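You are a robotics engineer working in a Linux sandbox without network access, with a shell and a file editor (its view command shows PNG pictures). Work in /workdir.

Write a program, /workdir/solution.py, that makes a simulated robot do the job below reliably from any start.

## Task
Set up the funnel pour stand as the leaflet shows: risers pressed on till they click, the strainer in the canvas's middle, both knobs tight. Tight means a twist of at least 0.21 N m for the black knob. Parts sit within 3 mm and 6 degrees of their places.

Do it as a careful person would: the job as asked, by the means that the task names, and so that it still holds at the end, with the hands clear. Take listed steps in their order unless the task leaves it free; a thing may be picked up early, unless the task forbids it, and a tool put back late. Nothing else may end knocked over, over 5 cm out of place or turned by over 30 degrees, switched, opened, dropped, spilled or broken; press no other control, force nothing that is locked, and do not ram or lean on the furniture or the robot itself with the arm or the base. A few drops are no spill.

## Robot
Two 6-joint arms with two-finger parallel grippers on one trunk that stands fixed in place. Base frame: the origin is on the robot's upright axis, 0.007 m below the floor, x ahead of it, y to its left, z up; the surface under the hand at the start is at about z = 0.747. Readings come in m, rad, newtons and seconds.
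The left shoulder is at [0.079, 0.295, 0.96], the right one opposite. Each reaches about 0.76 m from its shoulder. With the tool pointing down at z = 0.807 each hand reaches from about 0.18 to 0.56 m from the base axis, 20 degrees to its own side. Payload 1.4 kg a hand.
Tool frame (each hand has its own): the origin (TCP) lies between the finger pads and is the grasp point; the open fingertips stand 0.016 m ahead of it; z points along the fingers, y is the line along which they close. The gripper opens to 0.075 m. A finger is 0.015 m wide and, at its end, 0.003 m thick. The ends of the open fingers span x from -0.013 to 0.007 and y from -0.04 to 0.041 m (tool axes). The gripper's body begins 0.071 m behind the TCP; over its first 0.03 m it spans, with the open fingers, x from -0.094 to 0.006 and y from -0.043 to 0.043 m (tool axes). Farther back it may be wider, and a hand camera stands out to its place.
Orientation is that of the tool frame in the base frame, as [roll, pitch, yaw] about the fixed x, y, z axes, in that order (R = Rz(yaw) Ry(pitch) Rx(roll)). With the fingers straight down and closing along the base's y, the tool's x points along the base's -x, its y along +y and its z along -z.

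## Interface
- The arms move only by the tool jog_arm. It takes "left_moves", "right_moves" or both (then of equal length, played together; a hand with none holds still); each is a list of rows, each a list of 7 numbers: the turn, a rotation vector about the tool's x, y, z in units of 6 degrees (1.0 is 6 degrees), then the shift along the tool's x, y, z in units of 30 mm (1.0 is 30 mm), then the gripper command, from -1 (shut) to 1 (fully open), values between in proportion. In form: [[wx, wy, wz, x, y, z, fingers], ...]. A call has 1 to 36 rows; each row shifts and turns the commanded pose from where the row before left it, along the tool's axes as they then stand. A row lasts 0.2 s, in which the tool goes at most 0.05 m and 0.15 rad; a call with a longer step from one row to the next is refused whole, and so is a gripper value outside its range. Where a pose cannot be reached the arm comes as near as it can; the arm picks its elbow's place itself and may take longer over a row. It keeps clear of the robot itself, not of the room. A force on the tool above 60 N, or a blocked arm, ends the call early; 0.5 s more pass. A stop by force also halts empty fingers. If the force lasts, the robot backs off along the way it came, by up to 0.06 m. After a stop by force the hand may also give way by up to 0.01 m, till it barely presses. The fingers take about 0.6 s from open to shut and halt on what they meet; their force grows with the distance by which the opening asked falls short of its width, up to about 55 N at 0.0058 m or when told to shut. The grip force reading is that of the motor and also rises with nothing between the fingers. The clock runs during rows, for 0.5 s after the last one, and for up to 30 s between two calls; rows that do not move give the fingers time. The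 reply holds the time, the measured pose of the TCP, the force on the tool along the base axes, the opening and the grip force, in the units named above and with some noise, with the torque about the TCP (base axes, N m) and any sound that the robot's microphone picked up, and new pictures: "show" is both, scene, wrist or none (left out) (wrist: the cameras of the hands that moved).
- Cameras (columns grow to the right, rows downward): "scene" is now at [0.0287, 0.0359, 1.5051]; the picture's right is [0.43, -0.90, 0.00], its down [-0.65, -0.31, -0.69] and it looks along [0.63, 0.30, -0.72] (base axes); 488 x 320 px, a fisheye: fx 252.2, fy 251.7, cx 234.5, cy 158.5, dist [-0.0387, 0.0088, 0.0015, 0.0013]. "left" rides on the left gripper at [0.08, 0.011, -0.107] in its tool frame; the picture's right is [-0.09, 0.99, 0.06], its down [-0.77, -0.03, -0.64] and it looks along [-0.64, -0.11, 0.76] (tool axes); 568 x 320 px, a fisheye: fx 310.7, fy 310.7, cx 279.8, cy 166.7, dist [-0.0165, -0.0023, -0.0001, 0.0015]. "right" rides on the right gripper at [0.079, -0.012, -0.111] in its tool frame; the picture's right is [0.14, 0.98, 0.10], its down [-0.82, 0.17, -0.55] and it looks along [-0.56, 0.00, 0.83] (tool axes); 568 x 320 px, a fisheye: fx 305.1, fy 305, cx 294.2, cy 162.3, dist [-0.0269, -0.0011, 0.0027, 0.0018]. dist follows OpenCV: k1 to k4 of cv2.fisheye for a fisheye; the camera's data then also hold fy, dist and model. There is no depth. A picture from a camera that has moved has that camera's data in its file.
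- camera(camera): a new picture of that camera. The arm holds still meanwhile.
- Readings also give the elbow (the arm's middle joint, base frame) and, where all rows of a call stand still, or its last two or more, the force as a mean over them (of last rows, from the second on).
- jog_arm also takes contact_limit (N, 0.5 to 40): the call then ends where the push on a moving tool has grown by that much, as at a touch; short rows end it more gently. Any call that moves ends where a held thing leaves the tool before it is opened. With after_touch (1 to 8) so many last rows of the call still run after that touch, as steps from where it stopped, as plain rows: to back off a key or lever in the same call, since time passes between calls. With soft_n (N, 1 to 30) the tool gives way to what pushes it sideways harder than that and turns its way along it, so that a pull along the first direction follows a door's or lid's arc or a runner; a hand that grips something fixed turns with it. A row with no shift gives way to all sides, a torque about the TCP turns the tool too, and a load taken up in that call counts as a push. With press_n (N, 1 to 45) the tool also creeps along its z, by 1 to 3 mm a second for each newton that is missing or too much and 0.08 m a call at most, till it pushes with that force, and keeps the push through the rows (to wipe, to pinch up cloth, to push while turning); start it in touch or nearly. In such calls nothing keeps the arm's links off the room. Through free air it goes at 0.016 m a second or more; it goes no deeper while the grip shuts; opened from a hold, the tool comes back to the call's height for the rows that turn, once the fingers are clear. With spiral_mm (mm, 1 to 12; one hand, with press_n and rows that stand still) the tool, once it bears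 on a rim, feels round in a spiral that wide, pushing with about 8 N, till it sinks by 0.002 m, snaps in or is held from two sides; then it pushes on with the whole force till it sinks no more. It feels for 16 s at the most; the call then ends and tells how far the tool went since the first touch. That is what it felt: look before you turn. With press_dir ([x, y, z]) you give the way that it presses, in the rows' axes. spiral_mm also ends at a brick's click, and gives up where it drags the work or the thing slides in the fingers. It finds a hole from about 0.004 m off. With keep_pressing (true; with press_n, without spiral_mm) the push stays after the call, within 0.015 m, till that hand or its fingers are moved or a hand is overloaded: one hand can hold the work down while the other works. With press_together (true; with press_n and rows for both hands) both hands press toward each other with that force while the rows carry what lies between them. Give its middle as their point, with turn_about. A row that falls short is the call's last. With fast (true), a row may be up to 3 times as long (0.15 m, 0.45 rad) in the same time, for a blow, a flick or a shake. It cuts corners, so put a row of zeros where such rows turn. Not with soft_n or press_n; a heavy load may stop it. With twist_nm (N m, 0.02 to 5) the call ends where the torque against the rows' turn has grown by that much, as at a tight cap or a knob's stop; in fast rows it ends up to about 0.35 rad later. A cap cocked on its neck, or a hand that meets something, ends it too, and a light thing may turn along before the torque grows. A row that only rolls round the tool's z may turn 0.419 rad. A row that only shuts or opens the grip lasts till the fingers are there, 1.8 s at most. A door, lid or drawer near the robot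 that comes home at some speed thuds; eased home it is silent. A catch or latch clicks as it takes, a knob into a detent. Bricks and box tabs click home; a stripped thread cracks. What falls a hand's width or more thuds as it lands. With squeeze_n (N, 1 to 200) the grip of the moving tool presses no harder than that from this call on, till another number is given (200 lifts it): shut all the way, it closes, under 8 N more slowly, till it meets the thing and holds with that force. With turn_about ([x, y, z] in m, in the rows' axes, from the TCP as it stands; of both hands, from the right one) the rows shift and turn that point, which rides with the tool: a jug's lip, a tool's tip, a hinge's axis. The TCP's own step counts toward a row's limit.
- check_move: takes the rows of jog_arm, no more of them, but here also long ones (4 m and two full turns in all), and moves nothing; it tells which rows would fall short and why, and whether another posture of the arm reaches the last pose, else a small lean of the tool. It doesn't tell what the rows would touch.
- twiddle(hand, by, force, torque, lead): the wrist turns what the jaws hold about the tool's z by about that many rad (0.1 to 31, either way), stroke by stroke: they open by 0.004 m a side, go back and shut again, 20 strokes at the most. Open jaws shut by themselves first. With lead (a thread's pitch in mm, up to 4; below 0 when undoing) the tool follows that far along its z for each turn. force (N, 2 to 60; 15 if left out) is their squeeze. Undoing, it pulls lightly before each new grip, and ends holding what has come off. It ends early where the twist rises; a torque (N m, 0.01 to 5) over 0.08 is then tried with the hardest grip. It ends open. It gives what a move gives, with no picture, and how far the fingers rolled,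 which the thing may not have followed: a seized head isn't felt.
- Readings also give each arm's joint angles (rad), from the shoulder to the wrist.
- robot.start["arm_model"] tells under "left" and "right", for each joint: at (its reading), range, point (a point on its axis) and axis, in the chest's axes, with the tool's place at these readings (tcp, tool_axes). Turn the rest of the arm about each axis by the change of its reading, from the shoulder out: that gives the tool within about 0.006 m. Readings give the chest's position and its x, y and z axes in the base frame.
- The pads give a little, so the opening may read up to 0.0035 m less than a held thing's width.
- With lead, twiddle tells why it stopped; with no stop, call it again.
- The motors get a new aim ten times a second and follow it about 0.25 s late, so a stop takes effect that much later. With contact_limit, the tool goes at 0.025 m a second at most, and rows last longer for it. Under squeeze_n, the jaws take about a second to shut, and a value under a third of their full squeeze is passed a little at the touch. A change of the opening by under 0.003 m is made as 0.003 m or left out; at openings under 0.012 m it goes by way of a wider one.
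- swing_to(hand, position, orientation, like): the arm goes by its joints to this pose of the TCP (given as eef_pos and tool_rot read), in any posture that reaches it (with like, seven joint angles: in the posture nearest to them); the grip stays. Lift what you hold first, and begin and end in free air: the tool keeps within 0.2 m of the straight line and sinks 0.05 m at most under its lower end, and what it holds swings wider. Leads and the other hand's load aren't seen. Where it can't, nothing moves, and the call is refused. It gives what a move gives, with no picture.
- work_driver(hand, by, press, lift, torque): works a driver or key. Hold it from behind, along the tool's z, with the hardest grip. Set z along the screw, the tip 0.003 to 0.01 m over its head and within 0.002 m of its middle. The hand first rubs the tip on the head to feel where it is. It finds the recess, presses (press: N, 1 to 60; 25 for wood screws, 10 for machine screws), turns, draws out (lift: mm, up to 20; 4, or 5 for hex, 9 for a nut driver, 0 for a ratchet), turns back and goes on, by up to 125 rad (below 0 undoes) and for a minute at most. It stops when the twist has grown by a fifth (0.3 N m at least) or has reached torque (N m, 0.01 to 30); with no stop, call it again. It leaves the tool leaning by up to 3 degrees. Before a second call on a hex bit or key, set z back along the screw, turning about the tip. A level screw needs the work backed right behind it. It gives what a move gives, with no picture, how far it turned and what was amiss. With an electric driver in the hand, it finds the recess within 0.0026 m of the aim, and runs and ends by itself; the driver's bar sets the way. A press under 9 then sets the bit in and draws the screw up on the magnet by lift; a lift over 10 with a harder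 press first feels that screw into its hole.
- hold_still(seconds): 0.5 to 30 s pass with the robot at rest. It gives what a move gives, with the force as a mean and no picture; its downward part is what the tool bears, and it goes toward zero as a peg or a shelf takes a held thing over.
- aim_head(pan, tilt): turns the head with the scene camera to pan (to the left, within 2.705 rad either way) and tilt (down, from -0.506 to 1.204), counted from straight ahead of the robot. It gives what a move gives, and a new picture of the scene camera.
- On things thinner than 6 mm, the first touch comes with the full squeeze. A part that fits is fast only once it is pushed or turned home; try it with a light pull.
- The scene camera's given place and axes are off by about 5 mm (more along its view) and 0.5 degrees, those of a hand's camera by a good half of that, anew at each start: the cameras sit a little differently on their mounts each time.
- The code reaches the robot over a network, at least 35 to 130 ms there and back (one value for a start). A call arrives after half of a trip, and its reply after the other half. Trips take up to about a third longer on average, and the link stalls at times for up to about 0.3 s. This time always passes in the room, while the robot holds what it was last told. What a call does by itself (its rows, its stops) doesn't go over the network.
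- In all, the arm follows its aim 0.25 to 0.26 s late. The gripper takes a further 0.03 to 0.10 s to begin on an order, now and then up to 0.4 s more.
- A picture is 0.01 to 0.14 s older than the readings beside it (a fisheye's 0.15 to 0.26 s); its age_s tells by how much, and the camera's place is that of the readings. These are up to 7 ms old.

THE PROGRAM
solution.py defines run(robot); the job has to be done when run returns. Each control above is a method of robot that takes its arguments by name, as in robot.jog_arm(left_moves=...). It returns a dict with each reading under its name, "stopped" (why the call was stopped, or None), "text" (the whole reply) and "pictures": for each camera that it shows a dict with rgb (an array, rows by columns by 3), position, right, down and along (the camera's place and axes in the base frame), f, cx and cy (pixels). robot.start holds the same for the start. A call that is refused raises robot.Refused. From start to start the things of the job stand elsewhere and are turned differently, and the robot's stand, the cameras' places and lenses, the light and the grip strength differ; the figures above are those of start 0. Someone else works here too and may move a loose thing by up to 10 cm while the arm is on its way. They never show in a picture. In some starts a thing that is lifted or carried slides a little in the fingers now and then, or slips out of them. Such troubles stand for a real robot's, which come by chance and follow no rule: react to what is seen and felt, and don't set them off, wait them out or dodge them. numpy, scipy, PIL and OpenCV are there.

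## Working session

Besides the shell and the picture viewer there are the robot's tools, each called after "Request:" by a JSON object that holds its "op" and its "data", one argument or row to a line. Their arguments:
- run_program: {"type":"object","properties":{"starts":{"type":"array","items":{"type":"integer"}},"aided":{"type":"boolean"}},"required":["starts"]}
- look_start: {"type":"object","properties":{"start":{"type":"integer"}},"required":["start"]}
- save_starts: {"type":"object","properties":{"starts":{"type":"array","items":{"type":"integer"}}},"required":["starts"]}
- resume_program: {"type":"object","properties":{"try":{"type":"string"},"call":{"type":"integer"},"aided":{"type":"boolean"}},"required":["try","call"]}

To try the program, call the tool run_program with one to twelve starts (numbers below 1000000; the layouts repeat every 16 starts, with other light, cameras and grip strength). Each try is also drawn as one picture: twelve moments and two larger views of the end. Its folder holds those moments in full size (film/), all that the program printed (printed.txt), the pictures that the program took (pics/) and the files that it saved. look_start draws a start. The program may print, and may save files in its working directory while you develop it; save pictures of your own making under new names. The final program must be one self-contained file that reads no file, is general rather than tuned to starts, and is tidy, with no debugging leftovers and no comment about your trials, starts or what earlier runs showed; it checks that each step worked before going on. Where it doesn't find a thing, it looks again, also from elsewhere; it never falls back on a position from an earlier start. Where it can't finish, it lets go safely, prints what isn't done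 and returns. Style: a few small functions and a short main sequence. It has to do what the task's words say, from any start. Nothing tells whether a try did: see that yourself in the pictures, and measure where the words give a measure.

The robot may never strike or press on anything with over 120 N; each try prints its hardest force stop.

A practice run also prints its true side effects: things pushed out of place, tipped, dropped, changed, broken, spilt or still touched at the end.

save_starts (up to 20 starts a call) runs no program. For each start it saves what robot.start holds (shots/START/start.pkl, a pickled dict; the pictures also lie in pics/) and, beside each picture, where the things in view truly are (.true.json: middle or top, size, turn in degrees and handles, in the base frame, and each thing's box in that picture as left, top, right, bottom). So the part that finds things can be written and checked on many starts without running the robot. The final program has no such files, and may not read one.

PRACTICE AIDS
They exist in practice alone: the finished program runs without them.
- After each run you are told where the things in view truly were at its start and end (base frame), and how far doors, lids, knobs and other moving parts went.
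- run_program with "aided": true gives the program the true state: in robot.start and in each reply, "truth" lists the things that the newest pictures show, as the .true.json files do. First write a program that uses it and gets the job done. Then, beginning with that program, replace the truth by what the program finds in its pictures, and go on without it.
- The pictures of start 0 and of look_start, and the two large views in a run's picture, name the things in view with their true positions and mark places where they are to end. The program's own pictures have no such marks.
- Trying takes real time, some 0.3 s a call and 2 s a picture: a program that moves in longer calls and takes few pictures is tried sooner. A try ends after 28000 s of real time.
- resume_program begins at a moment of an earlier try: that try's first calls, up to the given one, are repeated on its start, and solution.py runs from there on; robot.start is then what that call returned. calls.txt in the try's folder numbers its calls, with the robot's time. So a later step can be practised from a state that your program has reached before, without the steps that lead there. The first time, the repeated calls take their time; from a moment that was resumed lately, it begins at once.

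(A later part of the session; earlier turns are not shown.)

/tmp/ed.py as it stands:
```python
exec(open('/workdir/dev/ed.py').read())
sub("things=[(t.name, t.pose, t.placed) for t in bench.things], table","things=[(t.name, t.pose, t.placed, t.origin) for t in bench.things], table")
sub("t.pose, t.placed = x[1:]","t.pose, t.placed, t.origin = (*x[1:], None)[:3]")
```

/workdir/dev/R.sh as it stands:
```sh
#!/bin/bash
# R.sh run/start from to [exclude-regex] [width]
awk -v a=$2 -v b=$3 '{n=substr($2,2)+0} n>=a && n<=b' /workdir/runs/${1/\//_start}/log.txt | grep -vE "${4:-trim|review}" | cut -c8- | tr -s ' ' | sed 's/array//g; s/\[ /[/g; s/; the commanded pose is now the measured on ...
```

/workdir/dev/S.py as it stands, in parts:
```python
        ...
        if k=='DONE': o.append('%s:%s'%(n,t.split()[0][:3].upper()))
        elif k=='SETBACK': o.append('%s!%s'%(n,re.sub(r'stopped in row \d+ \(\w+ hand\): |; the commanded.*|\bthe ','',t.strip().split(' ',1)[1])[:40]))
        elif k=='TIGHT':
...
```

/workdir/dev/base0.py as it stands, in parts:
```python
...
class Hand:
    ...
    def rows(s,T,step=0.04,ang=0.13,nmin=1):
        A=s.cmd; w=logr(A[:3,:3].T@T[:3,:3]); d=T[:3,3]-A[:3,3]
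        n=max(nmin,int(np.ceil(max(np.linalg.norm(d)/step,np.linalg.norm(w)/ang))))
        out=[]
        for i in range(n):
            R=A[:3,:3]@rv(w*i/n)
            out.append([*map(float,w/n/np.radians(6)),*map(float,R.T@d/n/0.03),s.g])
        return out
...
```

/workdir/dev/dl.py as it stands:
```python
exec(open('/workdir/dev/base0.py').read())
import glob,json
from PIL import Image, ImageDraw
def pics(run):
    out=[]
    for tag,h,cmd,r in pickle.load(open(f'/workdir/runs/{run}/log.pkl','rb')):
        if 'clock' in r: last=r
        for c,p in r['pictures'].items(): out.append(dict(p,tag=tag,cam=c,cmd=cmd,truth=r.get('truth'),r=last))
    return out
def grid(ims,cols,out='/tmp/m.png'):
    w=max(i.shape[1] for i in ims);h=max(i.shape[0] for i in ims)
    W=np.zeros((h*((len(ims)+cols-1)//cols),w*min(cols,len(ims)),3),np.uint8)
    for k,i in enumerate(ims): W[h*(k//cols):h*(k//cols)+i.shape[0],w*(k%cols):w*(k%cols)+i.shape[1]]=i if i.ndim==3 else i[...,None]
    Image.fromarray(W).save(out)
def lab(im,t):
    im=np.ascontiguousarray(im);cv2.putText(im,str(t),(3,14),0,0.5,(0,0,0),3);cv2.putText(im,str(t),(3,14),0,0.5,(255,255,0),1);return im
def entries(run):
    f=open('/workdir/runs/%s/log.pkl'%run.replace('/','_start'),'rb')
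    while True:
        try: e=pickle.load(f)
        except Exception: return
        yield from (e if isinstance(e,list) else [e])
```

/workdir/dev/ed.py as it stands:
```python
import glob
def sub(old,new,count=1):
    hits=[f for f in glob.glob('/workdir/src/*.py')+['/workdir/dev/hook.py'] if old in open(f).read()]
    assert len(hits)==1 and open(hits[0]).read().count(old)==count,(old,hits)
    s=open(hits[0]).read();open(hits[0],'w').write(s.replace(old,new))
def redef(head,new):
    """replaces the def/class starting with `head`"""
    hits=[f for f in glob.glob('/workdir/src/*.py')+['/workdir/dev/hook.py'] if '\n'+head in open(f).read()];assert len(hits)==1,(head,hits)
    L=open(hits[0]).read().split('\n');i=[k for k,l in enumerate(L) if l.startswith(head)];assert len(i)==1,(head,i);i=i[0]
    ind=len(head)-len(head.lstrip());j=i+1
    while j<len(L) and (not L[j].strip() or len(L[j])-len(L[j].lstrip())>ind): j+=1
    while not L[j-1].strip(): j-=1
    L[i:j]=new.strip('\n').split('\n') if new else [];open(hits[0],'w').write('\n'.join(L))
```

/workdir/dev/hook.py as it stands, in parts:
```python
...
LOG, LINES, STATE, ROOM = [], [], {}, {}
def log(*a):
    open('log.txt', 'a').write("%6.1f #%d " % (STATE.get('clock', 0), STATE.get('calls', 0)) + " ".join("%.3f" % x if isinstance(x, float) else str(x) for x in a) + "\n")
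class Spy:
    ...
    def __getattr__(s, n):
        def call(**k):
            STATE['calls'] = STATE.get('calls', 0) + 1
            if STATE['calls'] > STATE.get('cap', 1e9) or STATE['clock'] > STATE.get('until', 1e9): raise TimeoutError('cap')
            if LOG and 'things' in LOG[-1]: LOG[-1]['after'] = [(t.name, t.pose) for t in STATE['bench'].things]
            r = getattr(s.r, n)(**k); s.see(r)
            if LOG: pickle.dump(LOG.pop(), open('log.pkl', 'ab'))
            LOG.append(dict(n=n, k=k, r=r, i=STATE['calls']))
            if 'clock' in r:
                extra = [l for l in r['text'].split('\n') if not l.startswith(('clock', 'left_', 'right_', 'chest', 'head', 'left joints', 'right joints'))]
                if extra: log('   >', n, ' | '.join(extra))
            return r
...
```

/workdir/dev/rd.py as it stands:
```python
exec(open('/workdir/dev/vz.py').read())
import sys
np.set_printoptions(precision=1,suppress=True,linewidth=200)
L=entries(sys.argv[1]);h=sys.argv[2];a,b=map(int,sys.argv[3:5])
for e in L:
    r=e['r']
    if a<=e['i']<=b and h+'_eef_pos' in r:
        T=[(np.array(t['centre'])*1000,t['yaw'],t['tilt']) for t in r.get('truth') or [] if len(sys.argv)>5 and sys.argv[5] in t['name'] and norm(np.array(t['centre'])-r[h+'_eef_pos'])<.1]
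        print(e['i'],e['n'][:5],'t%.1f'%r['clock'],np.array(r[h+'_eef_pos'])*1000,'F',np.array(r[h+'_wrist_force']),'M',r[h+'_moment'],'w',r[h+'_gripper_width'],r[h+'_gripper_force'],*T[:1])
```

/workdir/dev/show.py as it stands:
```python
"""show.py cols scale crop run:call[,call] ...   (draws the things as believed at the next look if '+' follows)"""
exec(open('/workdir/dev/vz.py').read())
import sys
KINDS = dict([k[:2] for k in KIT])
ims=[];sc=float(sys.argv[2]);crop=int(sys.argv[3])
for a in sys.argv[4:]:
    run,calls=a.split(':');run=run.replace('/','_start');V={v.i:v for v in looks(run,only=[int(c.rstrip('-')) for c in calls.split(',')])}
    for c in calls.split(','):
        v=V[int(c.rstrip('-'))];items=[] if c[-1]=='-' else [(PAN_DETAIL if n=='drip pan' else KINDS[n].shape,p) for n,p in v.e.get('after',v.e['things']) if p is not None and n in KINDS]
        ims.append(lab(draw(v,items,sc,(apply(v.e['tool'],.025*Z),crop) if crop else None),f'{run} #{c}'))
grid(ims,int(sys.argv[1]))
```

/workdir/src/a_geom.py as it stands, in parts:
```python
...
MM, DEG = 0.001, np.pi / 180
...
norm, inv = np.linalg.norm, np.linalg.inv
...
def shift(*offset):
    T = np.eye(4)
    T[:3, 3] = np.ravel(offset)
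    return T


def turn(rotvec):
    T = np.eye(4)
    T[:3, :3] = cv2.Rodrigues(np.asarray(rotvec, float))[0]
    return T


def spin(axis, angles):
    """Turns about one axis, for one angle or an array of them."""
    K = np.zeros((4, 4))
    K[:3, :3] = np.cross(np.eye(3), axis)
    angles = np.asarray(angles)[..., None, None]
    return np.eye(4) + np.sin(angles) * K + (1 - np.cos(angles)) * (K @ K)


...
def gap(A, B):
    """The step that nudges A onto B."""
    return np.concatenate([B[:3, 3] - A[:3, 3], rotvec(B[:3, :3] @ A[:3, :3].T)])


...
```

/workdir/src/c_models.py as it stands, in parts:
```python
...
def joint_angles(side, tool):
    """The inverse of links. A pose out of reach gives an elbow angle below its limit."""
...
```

```bash
cd /workdir; cat > dev/blk.py <<'EOF'
exec(open('/workdir/dev/vz.py').read())
import sys
np.set_printoptions(precision=2,suppress=True,linewidth=200)
def rdg(r,h):
    roll,pitch,yaw=r[h+'_tool_rot'];return shift(r[h+'_eef_pos'])@spin(Z,yaw)@spin(Y,pitch)@spin(X,roll)
for run in sys.argv[1:]:
    cmd={};rows=[]
    for e in entries(run):
        r,k=e['r'],e['k']
        if e['n']=='camera' and 'heard' in r['text']: print('CAMERA heard',r['text'][:200])
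        if 'clock' not in r: continue
        if e['n']=='swing_to':
            o=k['orientation'];cmd[k['hand']]=shift(k['position'])@spin(Z,o[2])@spin(Y,o[1])@spin(X,o[0])
        if e['n']=='jog_arm':
            h='left' if 'left_moves' in k else 'right'
            if h not in cmd: last=r;continue
            for row in k[h+'_moves']:
                S=turn(np.array(row[:3])*6*DEG);S[:3,3]=np.array(row[3:6])*.03;cmd[h]=cmd[h]@S
            g=gap(rdg(r,h),cmd[h]);side=1 if h=='right' else -1
            if norm(g[:3])>0.17 or r['stopped']:
                q=np.delete(r[h+'_joint angles'],2)
                rows.append((bool(r['stopped']),norm(g[:3]),'%s #%d d %.3f d0 %.3f rot %.2f'%(run,e['i'],norm(g[:3]),norm(gap(rdg(last,h),cmd[h])[:3]),norm(g[3:])),joint_angles(side,cmd[h])-q,r[h+'_wrist_force'][2],len(k[h+'_moves']),(r['stopped'] or '')[11:70]))
            if r['stopped']: cmd[h]=rdg(r,h)
        last=r
    rows.sort(key=lambda x:x[:2])
    for x in [x for x in rows if not x[0]][-2:]+[x for x in rows if x[0]]: print(*x[2:])
EOF
python3 dev/blk.py 055/4 055/2 055/14 055/1 055/12 055/5
```

```text
055/4 #350 d 0.198 d0 0.199 rot 0.51 [-0.    0.26  0.12  0.04  0.29  0.01] 39.7 3 
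055/4 #774 d 0.603 d0 0.603 rot 1.37 [-1.45 -1.    0.43  0.55  0.96 -0.41] -13.5 25 
055/4 #351 d 0.232 d0 0.220 rot 0.61 [0.   0.32 0.13 0.07 0.33 0.01] 2.8 3 row 3 (left hand): the arm was blocked; the commanded pose 
055/2 #630 d 0.228 d0 0.227 rot 0.55 [-0.    0.29  0.16 -0.    0.32  0.01] 47.2 4 
055/2 #509 d 0.229 d0 0.228 rot 0.55 [-0.    0.29  0.16  0.01  0.31  0.01] 47.5 4 
055/2 #761 d 0.237 d0 0.224 rot 0.57 [0.   0.35 0.12 0.06 0.22 0.01] 2.4 3 row 3 (left hand): the arm was blocked (hand on something o
055/14 #443 d 0.217 d0 0.218 rot 0.51 [-0.    0.31  0.15  0.02  0.2   0.  ] 47.9 2 
055/14 #230 d 0.224 d0 0.225 rot 0.58 [-0.    0.3   0.16  0.08  0.19 -0.  ] 46.0 2 
055/14 #515 d 0.236 d0 0.222 rot 0.62 [-0.    0.32  0.14  0.07  0.32  0.01] 3.4 2 row 2 (right hand): the arm was blocked (hand on something 
055/14 #554 d 0.241 d0 0.226 rot 0.62 [0.   0.34 0.14 0.06 0.3  0.01] 2.7 2 row 2 (right hand): the arm was blocked (hand on something 
055/1 #347 d 0.503 d0 0.544 rot 2.42 [-2.32 -0.35  0.06  0.21 -1.03 -0.06] 0.9 26 
055/1 #323 d 0.553 d0 0.569 rot 2.55 [-2.37 -0.46 -0.08  0.58 -1.08  0.14] -1.5 27 
055/12 #226 d 0.221 d0 0.227 rot 0.62 [-0.    0.21  0.13  0.28  0.03 -0.01] 27.9 3 
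055/12 #227 d 0.224 d0 0.225 rot 0.57 [-0.    0.24  0.13  0.2   0.03 -0.01] 33.7 4 
055/5 #197 d 0.175 d0 0.177 rot 0.46 [-0.    0.22  0.12  0.03 -0.27  0.  ] 35.7 3 
```

```bash
cd /workdir; sed -i "s/q=np.delete(r\[h+'_joint angles'\],2)/q=np.delete(last[h+'_joint angles'],2)/; s/precision=2/precision=3/; s/if norm(g\[:3\])>0.17 or/if 0.3>norm(g[:3])>0.17 or/; s/\[11:70\]/[11:50]/" dev/blk.py; sed -i "s/r\[h+'_wrist_force'\]\[2\],len/last[h+'_wrist_force'][2],r[h+'_wrist_force'][2],'z %.3f'%g[2],len/" dev/blk.py; python3 dev/blk.py 055/4 055/2 055/14 055/12 052/2 052/12 052/6 053/2 | sed 's/hand): the arm was//'
```

```text
055/4 #349 d 0.177 d0 0.178 rot 0.46 [-0.001  0.234  0.108  0.041  0.259  0.009] 30.0 36.4 z -0.130 3 
055/4 #350 d 0.198 d0 0.199 rot 0.51 [-0.001  0.265  0.121  0.044  0.29   0.01 ] 36.4 39.7 z -0.142 3 
055/4 #351 d 0.232 d0 0.220 rot 0.61 [-0.001  0.293  0.137  0.049  0.32   0.011] 39.7 2.8 z -0.163 3 row 3 (left  blocked;
055/2 #630 d 0.228 d0 0.227 rot 0.55 [-0.001  0.293  0.158 -0.011  0.326  0.013] 43.3 47.2 z -0.169 4 
055/2 #509 d 0.229 d0 0.228 rot 0.55 [-0.002  0.295  0.161  0.001  0.307  0.013] 43.8 47.5 z -0.167 4 
055/2 #761 d 0.237 d0 0.224 rot 0.57 [0.001 0.311 0.142 0.042 0.222 0.005] 42.3 2.4 z -0.177 3 row 3 (left  blocked 
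055/14 #443 d 0.217 d0 0.218 rot 0.51 [0.    0.308 0.152 0.017 0.203 0.004] 44.2 47.9 z -0.153 2 
055/14 #230 d 0.224 d0 0.225 rot 0.58 [-0.001  0.3    0.163  0.084  0.192 -0.   ] 43.4 46.0 z -0.142 2 
055/14 #515 d 0.236 d0 0.222 rot 0.62 [-0.002  0.293  0.154  0.05   0.307  0.006] 41.6 3.4 z -0.160 2 row 2 (right  blocked
055/14 #554 d 0.241 d0 0.226 rot 0.62 [0.    0.306 0.152 0.04  0.291 0.006] 44.6 2.7 z -0.166 2 row 2 (right  blocked
055/12 #226 d 0.221 d0 0.227 rot 0.62 [-0.001  0.226  0.136  0.271  0.029 -0.006] 25.1 27.9 z -0.141 3 
055/12 #227 d 0.224 d0 0.225 rot 0.57 [-0.001  0.242  0.133  0.189  0.035 -0.008] 27.9 33.7 z -0.156 4 
052/2 #399 d 0.207 d0 0.211 rot 0.60 [ 0.001  0.198  0.121  0.287 -0.002  0.002] 17.4 24.7 z -0.135 4 
052/2 #692 d 0.280 d0 0.282 rot 1.38 [-1.727  1.035 -0.121 -0.201 -1.545 -1.893] -0.2 -2.0 z -0.163 23 
052/2 #291 d 0.258 d0 0.256 rot 0.77 [-0.001  0.261  0.139  0.354 -0.012 -0.002] 25.2 2.9 z -0.163 4 row 4 (left  blocked;
052/2 #250 d 0.259 d0 0.258 rot 0.78 [-0.001  0.254  0.148  0.359 -0.    -0.003] 24.8 0.8 z -0.161 4 row 4 (left  blocked;
052/2 #439 d 0.265 d0 0.258 rot 0.80 [-0.001  0.239  0.167  0.361 -0.017  0.003] 24.7 1.8 z -0.161 4 row 4 (left  blocked;
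052/2 #400 d 0.265 d0 0.263 rot 0.80 [ 0.001  0.255  0.154  0.375 -0.004  0.   ] 24.7 0.7 z -0.162 4 row 4 (left  blocked;
052/12 #204 d 0.198 d0 0.203 rot 0.57 [-0.     0.191  0.121  0.272  0.036 -0.009] 18.6 24.1 z -0.127 4 
052/12 #645 d 0.254 d0 0.257 rot 0.22 [-0.589 -0.646  0.409  0.052  0.011 -0.477] -0.6 -3.3 z 0.115 12 
052/12 #205 d 0.259 d0 0.252 rot 0.78 [-0.     0.24   0.154  0.353  0.046 -0.012] 24.1 1.5 z -0.156 4 row 4 (right  blocked
052/6 #1645 d 0.010 d0 0.012 rot 0.02 [-0.01  -0.072  0.091 -0.095 -0.066 -0.205] -0.6 0.0 z 0.009 6 row 6 (left hand): the held thing left 
052/6 #1665 d 0.011 d0 0.013 rot 0.01 [-0.012 -0.062  0.07  -0.086 -0.097 -0.297] 2.3 1.0 z 0.010 6 row 6 (left hand): the held thing left 
052/6 #1637 d 0.011 d0 0.011 rot 0.04 [-0.021  0.037 -0.036  0.05  -0.083 -0.216] -0.4 0.3 z -0.011 5 row 4 (left hand): the held thing left 
052/6 #1656 d 0.014 d0 0.022 rot 0.02 [-0.019 -0.059  0.022 -0.011 -0.109 -0.244] -0.2 0.2 z 0.013 5 row 4 (left hand): the held thing left 
053/2 #252 d 0.211 d0 0.212 rot 0.56 [-0.002  0.213  0.131  0.207  0.006 -0.003] 25.0 28.9 z -0.148 4 
053/2 #251 d 0.213 d0 0.219 rot 0.61 [-0.002  0.209  0.128  0.287  0.004 -0.003] 22.7 25.0 z -0.137 2 
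```

```bash
cd /workdir; for s in 1 2 3 5 7 8 9 11 12 13; do echo "== $s"; awk '/SNAP riser/{n++} n>=4{print} /DONE canvas/{exit}' runs/055_start$s/log.txt | grep -E "down|hooked|check|SETBACK|DONE|gripped|stopped" | cut -c8- | tr -s ' ' | sed 's/\[ /[/g; s/; the commanded.*//; s/tilt/t/' | cut -c1-165 | head -24; done
```

```text
== 1
#636 gripped 0.017 0.020
#653 down TRUE [4. 18.7 66.5] t 35 yaw 0 ERR [-3.3 -1.1 1.5]
#658 hooked TRUE [0.1 1. 50.5] t 11 yaw 0 ERR [-3.4 -14.7 -19.2] 0.024 [-3.9 -3.2 -8. ]
#667 check canvas 0.227 0.574 13.204 [7.6 2.5 -1.3 -31. 38.9 -40.7] TRUE [-2.3 7.3 42.5] t 5 yaw -2 ERR [-7.3 -4.5 -2.9]
#678 gripped 0.017 0.024
#693 down TRUE [-2.2 17.3 67.5] t 34 yaw 1 ERR [1.3 -0.2 -0.4]
#698 hooked TRUE [-0.9 1.1 47.5] t 8 yaw 0 ERR [2.9 -17. -25.7] 0.022 [-2.7 1.4 0.8]
#707 check canvas 0.535 0.650 4.408 [-0.9 0.2 -3. 11.8 5. -4.4] TRUE [-0.1 -1. 38.5] t 0 yaw 0 ERR [-0.5 -5.1 4.2]
#707 DONE canvas TRUE [-0.1 -1. 38.5] t 0 yaw 0 ERR [0.1 1. -0. ]
== 2
#1015 gripped 0.017 0.017
#1030 down TRUE [-0.5 -15. 65.5] t 30 yaw -0 ERR [1.1 0.2 -0.2]
#1035 hooked TRUE [2.1 -2.9 54.5] t 15 yaw -0 ERR [-3.1 9.1 -12.4] 0.021 [-7.3 1. -13. ]
#1036 SETBACK canvas row 1 steps farther than a row can; nothing moved
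#1059 gripped 0.017 0.028
#1075 down TRUE [-1.4 -17.1 66.5] t 29 yaw -0 ERR [0.9 2.1 0. ]
#1080 hooked TRUE [0. -1. 49.5] t 11 yaw 0 ERR [-1.2 12.3 -18.2] 0.021 [-3.1 1. -4.1]
#1081 SETBACK canvas row 1 steps farther than a row can; nothing moved
#1106 gripped 0.017 0.023
#1119 down TRUE [-2.4 -16.1 63.5] t 29 yaw -0 ERR [2.6 2.2 0. ]
#1124 hooked TRUE [-0.9 -2. 49.5] t 10 yaw 1 ERR [4. 13.5 -15.8] 0.020 [-3.1 -2.6 -6.8]
#1133 check canvas 0.236 0.559 8.623 [3.6 -2. 0.8 -26.8 33.7 22.9] TRUE [0.1 -4. 43.5] t 5 yaw 1 ERR [3. 8.1 -0.7]
#1145 gripped 0.017 0.021
#1158 down TRUE [-4.4 -17.2 62.5] t 30 yaw -0 ERR [4.3 3.2 2.6]
#1163 hooked TRUE [-2. -1.1 45.5] t 7 yaw 1 ERR [4.7 17.1 -18.6] 0.021 [0.9 -2.6 -0.9]
#1172 check canvas 0.186 0.505 8.549 [3.2 -4.2 1.2 -17.4 23. 20.3] TRUE [-1.9 -4.1 43.5] t 5 yaw 1 ERR [10.5 2.7 -4.6]
#1184 gripped 0.017 0.022
#1200 down TRUE [3.6 -15.9 64.5] t 30 yaw -1 ERR [-2.9 1.8 -0.7]
#1205 hooked TRUE [2. 0.1 43.5] t 5 yaw 0 ERR [-3.7 19.2 -23.4] 0.022 [3.8 1.7 5.1]
#1214 check canvas 0.175 0.576 12.123 [9.4 -1. 0.5 16.6 58.8 2.5] TRUE [-0.7 -9. 42.5] t 5 yaw -1 ERR [-5.8 12.2 0.2]
#1225 gripped 0.017 0.018
#1244 down TRUE [-3.4 -17.1 62.5] t 29 yaw 1 ERR [3.9 2.4 2.2]
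#1249 hooked TRUE [1.1 -2. 50.5] t 12 yaw -0 ERR [4.5 13.2 -12.3] 0.021 [-3.1 -5.1 -10.4]
#1258 check canvas 0.203 0.524 14.538 [10.9 -1.3 0.1 -23.4 35.3 -28.9] TRUE [1.4 -12. 42.5] t 6 yaw -2 ERR [5. 8.6 -5. ]
== 3
#534 gripped 0.017 0.018
#547 down TRUE [-0.3 17. 68.5] t 36 yaw 90 ERR [0.1 -0.3 -0.3]
#552 > jog_arm stopped in row 6 (right hand): the held thing left the tool
#553 hooked TRUE [1. 1. 37.5] t 0 yaw 90 ERR [-12.1 -28.7 -20.2] 0.000 [7.5 -8.9 3.8]
#562 check canvas 0.670 0.712 2.378 [1.4 -0.9 -1.1 -2.1 1.3 -2.9] TRUE [1. 1. 37.5] t 0 yaw 90 ERR [-5.8 -4.8 5.2]
#562 DONE canvas TRUE [1. 1. 37.5] t 0 yaw 90 ERR [-1. -1. 1.]
== 5
#562 gripped 0.017 0.021
#581 down TRUE [-0.7 19.2 66.5] t 35 yaw 180 ERR [1.1 -1.1 0.4]
#586 hooked TRUE [-0.9 1.1 48.5] t 10 yaw 180 ERR [0.3 -17.9 -22.6] 0.021 [-1.5 -0.5 -3.2]
#595 check canvas 0.609 0.639 2.418 [-0.9 1. -1.3 8.6 1. -0.9] TRUE [0. 0. 38.5] t 0 yaw 180 ERR [0.9 -4.5 6.1]
#595 DONE canvas TRUE [0. 0. 38.5] t 0 yaw 180 ERR [-0. -0. -0.]
== 7
#480 gripped 0.017 0.024
#493 down TRUE [-3.4 13.9 61.5] t 24 yaw 179 ERR [2.9 -2.7 1.4]
#498 hooked TRUE [-3.5 2.7 46.5] t 8 yaw 177 ERR [1.7 -13. -13.2] 0.022 [-1.2 -1.5 -2.8]
#507 check canvas 0.228 0.627 9.973 [0.6 4.6 1.1 4.3 20.3 -47.4] TRUE [-3.7 1.7 43.5] t 4 yaw 177 ERR [5.4 -1.2 -6.1]
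#519 gripped 0.017 0.021
#535 down TRUE [-0.8 11.4 60.5] t 25 yaw 179 ERR [0.4 0.1 1.2]
#540 hooked TRUE [-1.8 1.4 47.5] t 9 yaw 179 ERR [-0.2 -9. -13.5] 0.021 [-3.5 -2.2 -3.1]
#541 SETBACK canvas row 1 steps farther than a row can; nothing moved
#569 gripped 0.017 0.028
#570 > jog_arm stopped in row 4 (right hand): the held thing left the tool
#571 SETBACK canvas stopped in row 4 (right hand): the held thing left the tool
#593 down TRUE [-0.3 14.3 65.5] t 30 yaw 180 ERR [1.1 0.2 -0.4]
#598 hooked TRUE [1.9 4.7 56.5] t 18 yaw 179 ERR [-0. -8.4 -10.4] 0.019 [-9.6 -0.5 -16.7]
#607 check canvas 0.293 0.568 9.622 [4.7 -1.1 0.6 -10.3 36.3 34.7] TRUE [1. 4.9 42.5] t 5 yaw -179 ERR [3.5 -6.5 -2. ]
#617 gripped 0.017 0.022
#643 down TRUE [-1.4 13.5 59.5] t 25 yaw 179 ERR [1.8 -1.6 2.2]
#648 hooked TRUE [-1.8 1.4 45.5] t 7 yaw 178 ERR [0.8 -10.5 -14.5] 0.023 [-2.4 -1. -0.5]
#657 check canvas 0.605 0.664 3.547 [-0.9 1.1 -2.2 7.2 -5.2 -3.2] TRUE [-1.2 -0.8 38.5] t 0 yaw 179 ERR [7.9 1.9 -2.7]
#657 DONE canvas TRUE [-1.2 -0.8 38.5] t 0 yaw 179 ERR [1.2 0.8 0. ]
== 8
#510 gripped 0.017 0.020
#524 down TRUE [-2.5 15.1 63.5] t 30 yaw 180 ERR [1.4 -0.2 1.3]
#529 hooked TRUE [-2. 0.1 47.5] t 8 yaw 180 ERR [4.4 -12.3 -18.7] 0.023 [-2.8 1.8 -2.3]
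#530 SETBACK canvas row 1 steps farther than a row can; nothing moved
#556 gripped 0.017 0.025
#570 down TRUE [-1.5 15.1 62.5] t 29 yaw 179 ERR [2. -0.3 0.4]
#575 hooked TRUE [-1. 1. 48.5] t 10 yaw 180 ERR [4.4 -12.4 -17.1] 0.022 [-3.6 3. -4.8]
#584 check canvas 0.531 0.587 4.047 [-0.6 1.6 -2.2 6.8 -9.5 -4.9] TRUE [-1. -1. 38.5] t 0 yaw 179 ERR [8. -3.2 1.1]
#584 DONE canvas TRUE [-1. -1. 38.5] t 0 yaw 179 ERR [1. 1. 0.]
== 9
#672 gripped 0.017 0.023
#687 down TRUE [-1.2 13.9 59.5] t 25 yaw -91 ERR [2.1 -2.5 2. ]
#692 hooked TRUE [-1.6 1.5 47.5] t 9 yaw -92 ERR [0.7 -10. -13.4] 0.021 [-3.2 -1.3 -3.9]
#701 check canvas 0.640 0.664 1.942 [0.4 -0.9 -1.2 -1.4 -5.3 -4. ] TRUE [1. -0.3 38.5] t 0 yaw -91 ERR [2.7 -2.2 1.3]
#701 DONE canvas TRUE [1. -0.3 38.5] t 0 yaw -91 ERR [-1. 0.3 -0. ]
== 11
#552 gripped 0.017 0.020
#565 down TRUE [17.1 1.1 69.5] t 35 yaw -2 ERR [0. -2.1 -0.8]
#569 > jog_arm stopped in row 8 (left hand): the held thing left the tool
#571 hooked TRUE [1.1 0.9 38.5] t 0 yaw 0 ERR [-22. 3.2 -15.5] 0.000 [-3.4 -1.9 -1.4]
#580 check canvas 0.612 0.677 3.796 [1.8 -1.4 -1.8 9. -6.4 0.5] TRUE [1.1 0.9 38.5] t 0 yaw 0 ERR [-6.5 3.5 3.3]
#580 DONE canvas TRUE [1.1 0.9 38.5] t 0 yaw 0 ERR [-1.1 -0.9 -0. ]
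== 12
#550 gripped 0.017 0.024
#563 down TRUE [-1. 18. 67.5] t 35 yaw 180 ERR [2.1 -0.9 2. ]
#568 hooked TRUE [-2. 2. 50.5] t 11 yaw 179 ERR [4.5 -17.1 -21. ] 0.023 [-3. 1.9 -6.3]
#577 check canvas 0.090 0.584 24.383 [21.4 3.4 -1.5 25.4 54.4 -15.7] TRUE [-2. 22. 41.5] t 6 yaw 179 ERR [6.3 -24.4 -0.8]
#591 gripped 0.017 0.019
#604 down TRUE [-2. 15. 63.5] t 30 yaw 179 ERR [2.1 -1. 1.6]
#609 hooked TRUE [-3. 1. 47.5] t 9 yaw 179 ERR [3.2 -12.1 -17.6] 0.025 [-3.5 0.3 -2.9]
#618 check canvas 0.520 0.586 4.121 [-1.1 1.6 -2.2 7.6 -5.9 -6.7] TRUE [-1. -1. 38.5] t 0 yaw 180 ERR [10.9 3.7 -2.9]
#618 DONE canvas TRUE [-1. -1. 38.5] t 0 yaw 180 ERR [1. 1. -0.]
== 13
#527 gripped 0.017 0.019
#541 down TRUE [-0. -18. 67.5] t 34 yaw 0 ERR [1.1 1. 0.1]
#546 hooked TRUE [1. -1. 49.5] t 10 yaw -1 ERR [2.3 15.9 -21. ] 0.023 [-3.6 -2.6 -5.9]
#555 check canvas 0.504 0.703 5.053 [2.9 1.2 -2.1 -8.9 3.9 -11.4] TRUE [1. -1. 37.5] t 0 yaw 0 ERR [7.5 1.7 3.4]
#555 DONE canvas TRUE [1. -1. 37.5] t 0 yaw 0 ERR [-1. 1. 1.]
```

```bash
cd /workdir; python3 dev/rd.py 055/12 left 563 573 canvas | cut -c1-170 | sed 's/M \[[^]]*\]//; s/array//'; echo; python3 dev/rd.py 055/2 left 1204 1209 canvas | sed 's/M \[[^]]*\]//; s/array//' | cut -c1-170;  python3 dev/rd.py 055/2 left 1123 1128 canvas | sed 's/M \[[^]]*\]//; s/array//' | cut -c1-170; echo;  python3 dev/rd.py 055/1 right 657 662 canvas | sed 's/M \[[^]]*\]//; s/array//' | cut -c1-170; echo; python3 dev/rd.py 055/3 right 547 554 canvas | sed 's/M \[[^]]*\]//; s/array//' | cut -c1-170; grep -A22 "^def lay_canvas" /tmp/src_bak3/h_steps.py
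```

```text
563 jog_a t965.7 [513.3 -76.6 878.1] F [-5.1  6.   1.5]  w 0.0166 26.2 (([573., -69., 824.]), 90.0, 35)
564 jog_a t966.6 [513.4 -76.  878.9] F [ 0.3 -0.4 -2.4]  w 0.0169 7.5 (([573., -69., 824.]), 90.0, 35)
565 jog_a t969.4 [508.1 -76.6 873.9] F [1.8 0.5 3.3]  w 0.0169 7.3 (([571., -68., 822.]), 91.0, 33)
566 jog_a t972.2 [495.3 -75.2 860.8] F [ 1.9 -0.3  4.2]  w 0.0186 8.4 (([565., -67., 818.]), 90.0, 25)
567 jog_a t975.1 [480.4 -77.7 835.7] F [0.7 0.3 4.4]  w 0.0226 7.5 (([557., -69., 806.]), 89.0, 11)
568 jog_a t978.1 [482.3 -73.4 837.3] F [ 4.5 -4.5 -3.6]  w 0.0226 8.7 (([557., -68., 807.]), 89.0, 11)
569 jog_a t979.3 [485.5 -74.2 851.7] F [-3.7  3.4  1.4]  w 0.0494 0.0
570 jog_a t980.2 [485.3 -74.4 851.9] F [-1.8  1.6  0.2]  w 0.0494 0.1
571 jog_a t981.4 [486.2 -73.5 852.3] F [-0.5  1.  -0.8]  w 0.0635 0.0
572 jog_a t983.2 [452.  -65.9 871. ] F [ 5.  -5.6 -3.6]  w 0.0635 0.1
573 jog_a t990.2 [ 159.2  542.  1000.5] F [ 0.9 -0.1 -4.1]  w 0.0635 0.0

1204 jog_a t2126.5 [515.8  25.7 838.2] F [ 5.3 -0.2  3.4]  w 0.0207 9.0 (([593.,  43., 810.]), 88.0, 13)
1205 jog_a t2128.5 [506.4  24.9 821.6] F [-0.6  2.8  2.4]  w 0.0218 4.9 (([591.,  42., 801.]), 88.0, 5)
1206 jog_a t2129.7 [507.1  26.  825.2] F [-2.2  2.1 -0.6]  w 0.05 0.0 (([600.,  39., 800.]), 87.0, 5)
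1207 jog_a t2130.6 [507.1  26.5 825. ] F [-1.4  0.9 -0.2]  w 0.05 0.0 (([600.,  39., 800.]), 87.0, 5)
1208 jog_a t2131.8 [506.8  25.8 825.1] F [-0.9  1.2  0.2]  w 0.064 0.1 (([600.,  39., 800.]), 87.0, 5)
1209 jog_a t2133.6 [474.7  26.7 844.2] F [ 5.3 -4.2 -4.3]  w 0.064 0.0
1123 jog_a t1988.7 [ 528.2  302.5 1097.3] F [ 3.8 -0.2  3.4]  w 0.0751 0.1
1124 jog_a t1990.5 [ 528.2  302.5 1097.3] F [4.1 0.6 3.8]  w 0.0751 0.3
1125 jog_a t1991.7 [ 528.2  302.5 1097.2] F [3.5 0.1 4.1]  w 0.0751 0.1
1126 jog_a t1992.7 [ 528.2  302.5 1097.2] F [3.5 0.2 3.3]  w 0.0751 0.2
1127 jog_a t1993.9 [ 528.2  302.5 1097.2] F [3.6 0.4 3.9]  w 0.0751 0.1
1128 jog_a t1995.7 [ 528.2  302.5 1097.2] F [3.8 1.  3.7]  w 0.0751 0.1

657 jog_a t1173.3 [387.6 -17.9 800.9] F [2.8 0.  4.3]  w 0.0232 9.1 (([453., -11., 797.]), -82.0, 12)
658 jog_a t1176.2 [383.6 -16.6 800.3] F [ 7.4  1.1 -5.6]  w 0.0236 7.8 (([450., -11., 797.]), -84.0, 11)
659 jog_a t1177.3 [386.9 -15.6 809.3] F [-1.2 -1.9  1.2]  w 0.0496 0.1 (([452.,  -9., 793.]), -84.0, 9)
660 jog_a t1178.3 [387.4 -16.1 809.4] F [-0.1  0.4  0.7]  w 0.0496 0.2 (([452.,  -9., 793.]), -84.0, 9)
661 jog_a t1179.5 [387.1 -15.7 809.4] F [-0.2 -0.3 -0.2]  w 0.0636 0.0 (([456.,  -8., 789.]), -86.0, 5)
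662 jog_a t1181.3 [356.7 -29.3 829.6] F [ 4.3  2.6 -5.1]  w 0.0636 0.0

547 jog_a t998.5 [363.7  72.3 876.5] F [-0.7 -1.6  2.7]  w 0.0165 30.8 (([437.,  65., 818.]), -1.0, 36)
548 jog_a t999.5 [364.1  72.5 877.8] F [-0.7 -0.1 -0.1]  w 0.0167 7.4 (([437.,  65., 818.]), -1.0, 36)
549 jog_a t1002.1 [357.6  75.  872.6] F [ 1.9 -0.2  4.4]  w 0.017 7.6 (([435.,  67., 817.]), -1.0, 33)
550 jog_a t1005.1 [339.8  74.3 852.7] F [1.5 1.3 5.1]  w 0.0197 9.4 (([425.,  65., 809.]), -1.0, 22)
551 jog_a t1007.9 [329.4  75.4 832.9] F [ 3.5 -0.2  4.3]  w 0.0227 7.4 (([421.,  65., 800.]), -1.0, 11)
552 jog_a t1010.5 [315.6  84.3 824.1] F [ 0.8 -1.1  3.1]  w 0.0065 0.1
553 swing t1011.3 [315.7  84.2 824.2] F [-0.3 -0.5 -0.5]  w 0.0 3.4
554 jog_a t1012.7 [316.9  83.5 825. ] F [ 0.3  0.1 -0.2]  w 0.0505 0.2
def lay_canvas(arm, seat):
    """The hand can't lie flat so low. The far side is hooked behind the risers' nubs; then, as the hand sinks, the canvas prises the fingers apart."""
    flat, dip = nearest(shift(CANVAS_SEAT * Z) @ CANVAS.turns, seat), angle(seat[:3, 2], Z)
    tilted = flat @ shift(0.055 * X) @ spin(Y, dip) @ shift(-0.052 * X)
    line_up(arm, tilted, 0.016)
    arm.settle(over(arm, tilted), 1.5 * NEAR)
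    log("down", rel(arm.held))
    arm.grip(0, 5)
    depth = 0.075 + apply(inv(arm.hold), 0.016 * Z)[0]
    start, end = arm.tool, over(arm, flat @ shift(-0.004 * X) @ prised(depth, dip), -0.003)
    for part in (0.25, 0.5, 0.75, 1, 1):
        with suppress(Trouble):  # the swivel may be reported as a loss
            arm.move(nudged(start, part * gap(start, end)), 0.005)
    log("hooked", depth, rel(arm.held), arm.width, gap(arm.tool, end)[:3] * 1000)


def stand_strainer(arm, seat):
    line_up(arm, seat, 0.009)
    tap(arm, seat)
    aim_anew(arm, seat, 0)
    for attempt in range(5):
        arm.settle(over(arm, seat, 4 * MM))
        arm.settle(over(arm, seat, 0.5 * MM), NEAR * [1, 1, 0.5, 1, 1, 2])
```

```bash
cd /workdir; cat > dev/jq.py <<'EOF'
"""jq.py run hand from to : joints and commanded leads"""
exec(open('/workdir/dev/blk.py').read().split('for run in')[0])
run,H,a,b=sys.argv[1],sys.argv[2],int(sys.argv[3]),int(sys.argv[4]);cmd=None
for e in entries(run):
    r,k=e['r'],e['k']
    if e['i']>b: break
    if e['n']=='swing_to' and k['hand']==H:
        o=k['orientation'];cmd=shift(k['position'])@spin(Z,o[2])@spin(Y,o[1])@spin(X,o[0])
    elif e['n']=='jog_arm' and H+'_moves' in k and cmd is not None:
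        for row in k[H+'_moves']:
            S=turn(np.array(row[:3])*6*DEG);S[:3,3]=np.array(row[3:6])*.03;cmd=cmd@S
    else: continue
    if e['i']>=a:
        q=np.delete(r[H+'_joint angles'],2);print(e['i'],e['n'][:5],len(k.get(H+'_moves',[])),q,((joint_angles(1 if H=='right' else -1,cmd)-q)*1000).round().astype(int),(np.array(r[H+'_eef_pos'])*1000).round().astype(int),(r['stopped'] or '')[:50])
EOF
python3 dev/jq.py 055/12 left 563 572; python3 dev/jq.py 055/1 right 653 662; python3 dev/jq.py 055/2 left 1030 1037; python3 dev/show.py 2 1 0 055/12:561,562,577 2>&1 | tail -1
```

```text
563 jog_a 4 [ 0.878  0.792  1.559 -0.14   2.018 -1.15 ] [ -1  21 -11 -29  -7 -18] [513 -77 878] 
564 jog_a 2 [ 0.876  0.789  1.56  -0.14   2.018 -1.15 ] [  2  -7 -14 -10   5  -3] [513 -76 879] 
565 jog_a 11 [ 0.89   0.791  1.609 -0.223  2.042 -1.14 ] [  8  23  22 -14   5  14] [508 -77 874] 
566 jog_a 11 [ 0.911  0.794  1.693 -0.335  2.066 -1.136] [ 11  36  18  25 -18  31] [495 -75 861] 
567 jog_a 12 [ 0.934  0.829  1.74  -0.403  2.066 -1.107] [  9  26  20  23 -30  31] [480 -78 836] 
568 jog_a 12 [ 0.925  0.817  1.745 -0.387  2.056 -1.101] [ -3 -31  16  53 -32  27] [482 -73 837] 
569 jog_a 2 [ 0.925  0.794  1.744 -0.394  2.072 -1.108] [  0  13 -10  -3 -10   5] [486 -74 852] 
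570 jog_a 2 [ 0.925  0.794  1.744 -0.394  2.072 -1.108] [ 3  2  0  2 -3  2] [485 -74 852] 
571 jog_a 2 [ 0.923  0.794  1.744 -0.394  2.072 -1.11 ] [ 2 -5 -8  1  0  1] [486 -74 852] 
572 jog_a 6 [ 0.972  0.667  1.883 -0.391  2.098 -1.08 ] [  4 -35  17  13  19  10] [452 -66 871] 
653 jog_a 4 [ 0.892  0.482  2.224 -0.405  1.972 -1.016] [  6  16 -11   7  24 -15] [415 -17 838] 
654 jog_a 2 [ 0.892  0.482  2.224 -0.403  1.97  -1.012] [  1  -7  -9 -14   7  -6] [416 -17 838] 
655 jog_a 10 [ 0.909  0.503  2.264 -0.511  2.005 -1.011] [10 24 13  3  2 20] [412 -17 834] 
656 jog_a 11 [ 0.944  0.548  2.316 -0.623  2.056 -1.007] [ 12  28  12  35 -27  45] [401 -18 822] 
657 jog_a 13 [ 0.97   0.604  2.347 -0.702  2.063 -0.967] [ 15  22  17  37 -53  43] [388 -18 801] 
658 jog_a 11 [ 0.972  0.588  2.351 -0.675  2.042 -0.951] [ 16 -20  18  69 -49  27] [384 -17 800] 
659 jog_a 2 [ 0.972  0.572  2.349 -0.679  2.059 -0.956] [  0  10  -5  -7 -11   2] [387 -16 809] 
660 jog_a 2 [ 0.97   0.572  2.349 -0.679  2.059 -0.956] [-1  2  0  1 -3  2] [387 -16 809] 
661 jog_a 2 [ 0.972  0.572  2.349 -0.679  2.059 -0.956] [-2 -3 -6  0 -1  0] [387 -16 809] 
662 jog_a 6 [ 1.028  0.429  2.468 -0.641  2.1   -0.92 ] [  6 -24  10  20  17  15] [357 -29 830] 
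1030 jog_a 4 [ 0.548  0.606  2.068 -0.534  2.073  1.805] [  0  18 -14 -26 -13 -11] [545  54 865] 
1031 jog_a 2 [ 0.546  0.602  2.068 -0.532  2.073  1.805] [  3  -6 -11 -16   3   4] [546  54 866] 
1032 jog_a 10 [ 0.552  0.616  2.108 -0.611  2.082  1.81 ] [ 10  24  13 -22  15  18] [541  56 862] 
1033 jog_a 9 [ 0.572  0.649  2.154 -0.728  2.114  1.827] [11 27 23 22 -5 13] [534  53 854] 
1034 jog_a 13 [ 0.579  0.682  2.199 -0.836  2.112  1.833] [ 17  29  28  55 -22   7] [526  54 845] 
1035 jog_a 9 [ 0.583  0.682  2.204 -0.813  2.11   1.831] [ 20  30  28  96 -29 -10] [522  55 838] 
```

```bash
cd /workdir; dev/R.sh 055/1 860 906 "review|trim|cross" 170; dev/R.sh 055/1 893 903 "review|cross|anchor|side|hold" 150; echo; dev/R.sh 055/1 1156 1207 "review|trim" 210
```

```text
#876 felt [0 0 0] [-5.4 1.4 19.5 -3.8 26.2 -5. ] TRUE [123.8 1.1 32. ] tilt 2 yaw -0 ERR [-2.3 0.6 -4.1]
#879 watch 80 1 1.640 2.448
#882 anchor 0.614 [0.2 -1.1 -0.3 -7.6 -1. 1.3]
#882 side 0.554 [-0.6 0.8 -8.5 -9.1 -101.6 -11.9]
#883 hold 0.479 [-1.2 -0.1 -0. -0.6 3.5 -0.4]
#883 anchor 0.637 [-2.6 4.5 3.3 3. 10.8 -3.7]
#883 line [15.5 7.6 53.7 14. -92.5 -6.8]
#885 anchor 0.607 [2.6 -0.5 -1.8 -6.3 -1.2 0.7]
#885 side 0.520 [8.7 -0.5 7.7 0.7 68.8 3. ]
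#886 hold 0.486 [0.4 0.1 0.2 0.6 -4.3 -0.4]
#886 anchor 0.616 [-3.4 3.4 2.5 3.2 10.8 -4.5]
#886 line [-8.2 -2.3 39.7 -0.9 54.1 2.7]
#890 anchor 0.609 [1.5 -0.5 -2.3 -6.5 -1.3 -1.2]
#890 side 0.533 [7.7 -2.3 4.8 8.9 53.7 10. ]
#891 hold 0.420 [0.5 -0. 0.4 0. -2.2 -0.5]
#891 anchor 0.594 [-4.9 3.1 3. 5.7 10.8 -3.6]
#891 line [-5.3 -1. 35.4 2.6 62. 0.6]
#895 anchor 0.610 [0.4 -1.7 -1.9 -6.8 -1.2 1.7]
#895 side 0.554 [-4.1 0.9 -12. -6.7 -131.1 -9.6]
#896 hold 0.512 [-1.4 -0.1 -0.5 -0.6 2.4 -0.2]
#896 anchor 0.631 [-2.4 3.7 4.5 4.6 10.3 -2.4]
#896 line [15.2 2.1 40. 7.7 -115.9 -0.4]
#901 anchor 0.608 [2.4 -1. -2.3 -6.3 -1. 1.5]
#901 side 0.535 [6.5 -0.7 4.7 3.5 51.9 4.1]
#902 hold 0.501 [0.3 0.1 -0. 1.1 -4.2 0.3]
#902 anchor 0.612 [-3. 2.8 3.5 5.2 9.6 -2.4]
#902 line [-6.3 -1.5 35.8 -6.9 43.9 -0.2]
#905 SETBACK post the post doesn't get over its place
#893 trim (0, 0, 0) [-3.4 0.3 -3.1 -5.6 10.5 9.1] [-1.9 0.3 -3.5] [1.5 -0.7 -0.1 1.9 -1.1 -1.9]
#894 trim (0, 1, 0) [-1.9 0.3 -3.5 -5.6 5.7 8.7] [-0.1 0.2 -4.3] [1.4 1.4 0.2 0.9 -1.2 -1.7]
#896 line [15.2 2.1 40. 7.7 -115.9 -0.4]
#897 trim (1, 1, 1) [-3.9 14.8 -4. 114.2 21.6 0.4] [-0.1 -2.1 -1.3] [-1.9 1.5 -0.7 0.7 -1.4 -1.9]
#898 trim (0, 0, 0) [-0.1 -2.1 -1.3 1.7 1.6 -4.6] [-1. -1.9 -1.2] [-1.8 1.5 -0.3 -0.9 1.8 1.4]
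#899 trim (0, 0, 0) [-1. -1.9 -1.2 2.2 2. -1.6] [1.5 -0.9 -0.3] [-1.8 1.4 -0.2 0.4 2.2 1.2]
#900 trim (0, 0, 0) [1.5 -0.9 -0.3 7.9 -10.5 0.3] [0.2 -0.2 0.6] [-1.8 1.4 -0.1 -1. 2.4 -1.2]
#902 line [-6.3 -1.5 35.8 -6.9 43.9 -0.2]
#903 trim (0, 1, 0) [2.2 -6.1 0.2 -42.7 -12.2 0.2] [-1.9 0.9 0. ] [-1.3 -1.1 -0.2 -0.5 2.6 1.3]

#1156 > jog_arm hardest press of base, trunk or arm so far: 35 N
#1157 > swing_to hardest press of base, trunk or arm so far: 35 N
#1158 locate post 0.562 (([-0.6, 1.5, 0. ]), ([0., -1., 0.]))
#1158 rake 10.904 0 [0.3 -0.2 -0.9] [-0.8 -0.6 -0.1] [0.2 -0.4 2.9 0.2 1.4 0.9]
#1159 > jog_arm hardest press of base, trunk or arm so far: 35 N
#1160 > swing_to hardest press of base, trunk or arm so far: 35 N
#1161 refit post 0.675 [-15.2 1.6 -1.1 0. -0.1 2.3]
#1162 > jog_arm hardest press of base, trunk or arm so far: 35 N
#1163 > jog_arm hardest press of base, trunk or arm so far: 35 N
#1164 > jog_arm hardest press of base, trunk or arm so far: 35 N
#1165 > jog_arm hardest press of base, trunk or arm so far: 35 N
#1166 > jog_arm hardest press of base, trunk or arm so far: 35 N
#1167 > jog_arm hardest press of base, trunk or arm so far: 35 N
#1168 > jog_arm hardest press of base, trunk or arm so far: 35 N
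#1169 > jog_arm hardest press of base, trunk or arm so far: 35 N
#1170 > jog_arm hardest press of base, trunk or arm so far: 35 N
#1171 > jog_arm hardest press of base, trunk or arm so far: 35 N
#1172 > jog_arm hardest press of base, trunk or arm so far: 35 N
#1173 > jog_arm hardest press of base, trunk or arm so far: 35 N
#1174 > jog_arm hardest press of base, trunk or arm so far: 35 N
#1175 > jog_arm hardest press of base, trunk or arm so far: 35 N
#1176 > jog_arm hardest press of base, trunk or arm so far: 35 N
#1177 > jog_arm hardest press of base, trunk or arm so far: 35 N
#1178 > jog_arm hardest press of base, trunk or arm so far: 35 N
#1179 > jog_arm hardest press of base, trunk or arm so far: 35 N
#1180 > jog_arm hardest press of base, trunk or arm so far: 35 N
#1181 > jog_arm hardest press of base, trunk or arm so far: 35 N
#1182 > jog_arm hardest press of base, trunk or arm so far: 35 N
#1183 > jog_arm hardest press of base, trunk or arm so far: 35 N
#1184 > jog_arm hardest press of base, trunk or arm so far: 35 N
#1185 > jog_arm hardest press of base, trunk or arm so far: 35 N
#1186 > jog_arm hardest press of base, trunk or arm so far: 35 N
#1187 > jog_arm hardest press of base, trunk or arm so far: 35 N
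#1188 > jog_arm hardest press of base, trunk or arm so far: 35 N
#1189 > jog_arm hardest press of base, trunk or arm so far: 35 N
#1190 > jog_arm hardest press of base, trunk or arm so far: 35 N
#1191 > jog_arm hardest press of base, trunk or arm so far: 35 N
#1192 > jog_arm hardest press of base, trunk or arm so far: 35 N
#1193 > jog_arm hardest press of base, trunk or arm so far: 35 N
#1194 > jog_arm hardest press of base, trunk or arm so far: 35 N
#1195 > jog_arm hardest press of base, trunk or arm so far: 35 N
#1196 > jog_arm hardest press of base, trunk or arm so far: 35 N
#1197 > jog_arm hardest press of base, trunk or arm so far: 35 N
#1198 > jog_arm hardest press of base, trunk or arm so far: 35 N
#1199 > jog_arm hardest press of base, trunk or arm so far: 35 N
#1200 > jog_arm hardest press of base, trunk or arm so far: 35 N
#1201 > jog_arm hardest press of base, trunk or arm so far: 35 N
#1202 > jog_arm hardest press of base, trunk or arm so far: 35 N
#1203 > jog_arm hardest press of base, trunk or arm so far: 35 N
#1204 > jog_arm hardest press of base, trunk or arm so far: 35 N
#1205 > jog_arm left hand out of reach, approached as far as the arm can: row 5 (row 5: the arm would meet the robot's body; short by 0.003 m and 0.017 rad) | hardest press of base, trunk or arm so far: 35 N
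#1206 SETBACK post it found no way there; nothing moved
#1207 SETBACK post it found no way there; nothing moved
```

```bash
cd /workdir; for s in 1 2 3 4 5 7 8 9 11 12 13 14; do echo -n "$s: "; grep "hardest press" runs/055_start$s/log.txt | awk '{k=$(NF-1)} k!=p{printf("%s %s N; ",$2,k)} {p=k}'; echo; done; for s in 0 6 10 15; do echo -n "052/$s: "; grep "hardest press" runs/052_start$s/log.txt | awk '{k=$(NF-1)} k!=p{printf("%s %s N; ",$2,k)} {p=k}'; echo; done
python3 - <<'EOF'
exec(open('/workdir/dev/ed.py').read())
sub("""                if extra: log('   >', n, ' | '.join(extra))""","""                extra = [l for l in extra if not ('so far' in l and l in LINES)]; LINES.extend(l for l in extra if 'so far' in l)
                if extra: log('   >', n, ' | '.join(extra))""")
EOF
sed -i 's/| grep -vE "${4:-trim|review}"/| grep -vE "${4:-trim|review}" | grep -vE "> [a-z_]+ (stops|hardest press of base, trunk or arm) so far: [0-9]+( N)?$"/' dev/R.sh; cat dev/show.py
```

```text
1: #951 35 N; 
2: 
3: 
4: 
5: 
7: 
8: 
9: 
11: 
12: 
13: 
14: 
052/0: 
052/6: 
052/10: 
052/15: 
"""show.py cols scale crop run:call[,call] ...   (draws the things as believed at the next look if '+' follows)"""
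exec(open('/workdir/dev/vz.py').read())
import sys
KINDS = dict([k[:2] for k in KIT])
ims=[];sc=float(sys.argv[2]);crop=int(sys.argv[3])
for a in sys.argv[4:]:
    run,calls=a.split(':');run=run.replace('/','_start');V={v.i:v for v in looks(run,only=[int(c.rstrip('-')) for c in calls.split(',')])}
    for c in calls.split(','):
        v=V[int(c.rstrip('-'))];items=[] if c[-1]=='-' else [(PAN_DETAIL if n=='drip pan' else KINDS[n].shape,p) for n,p in v.e.get('after',v.e['things']) if p is not None and n in KINDS]
        ims.append(lab(draw(v,items,sc,(apply(v.e['tool'],.025*Z),crop) if crop else None),f'{run} #{c}'))
grid(ims,int(sys.argv[1]))
```

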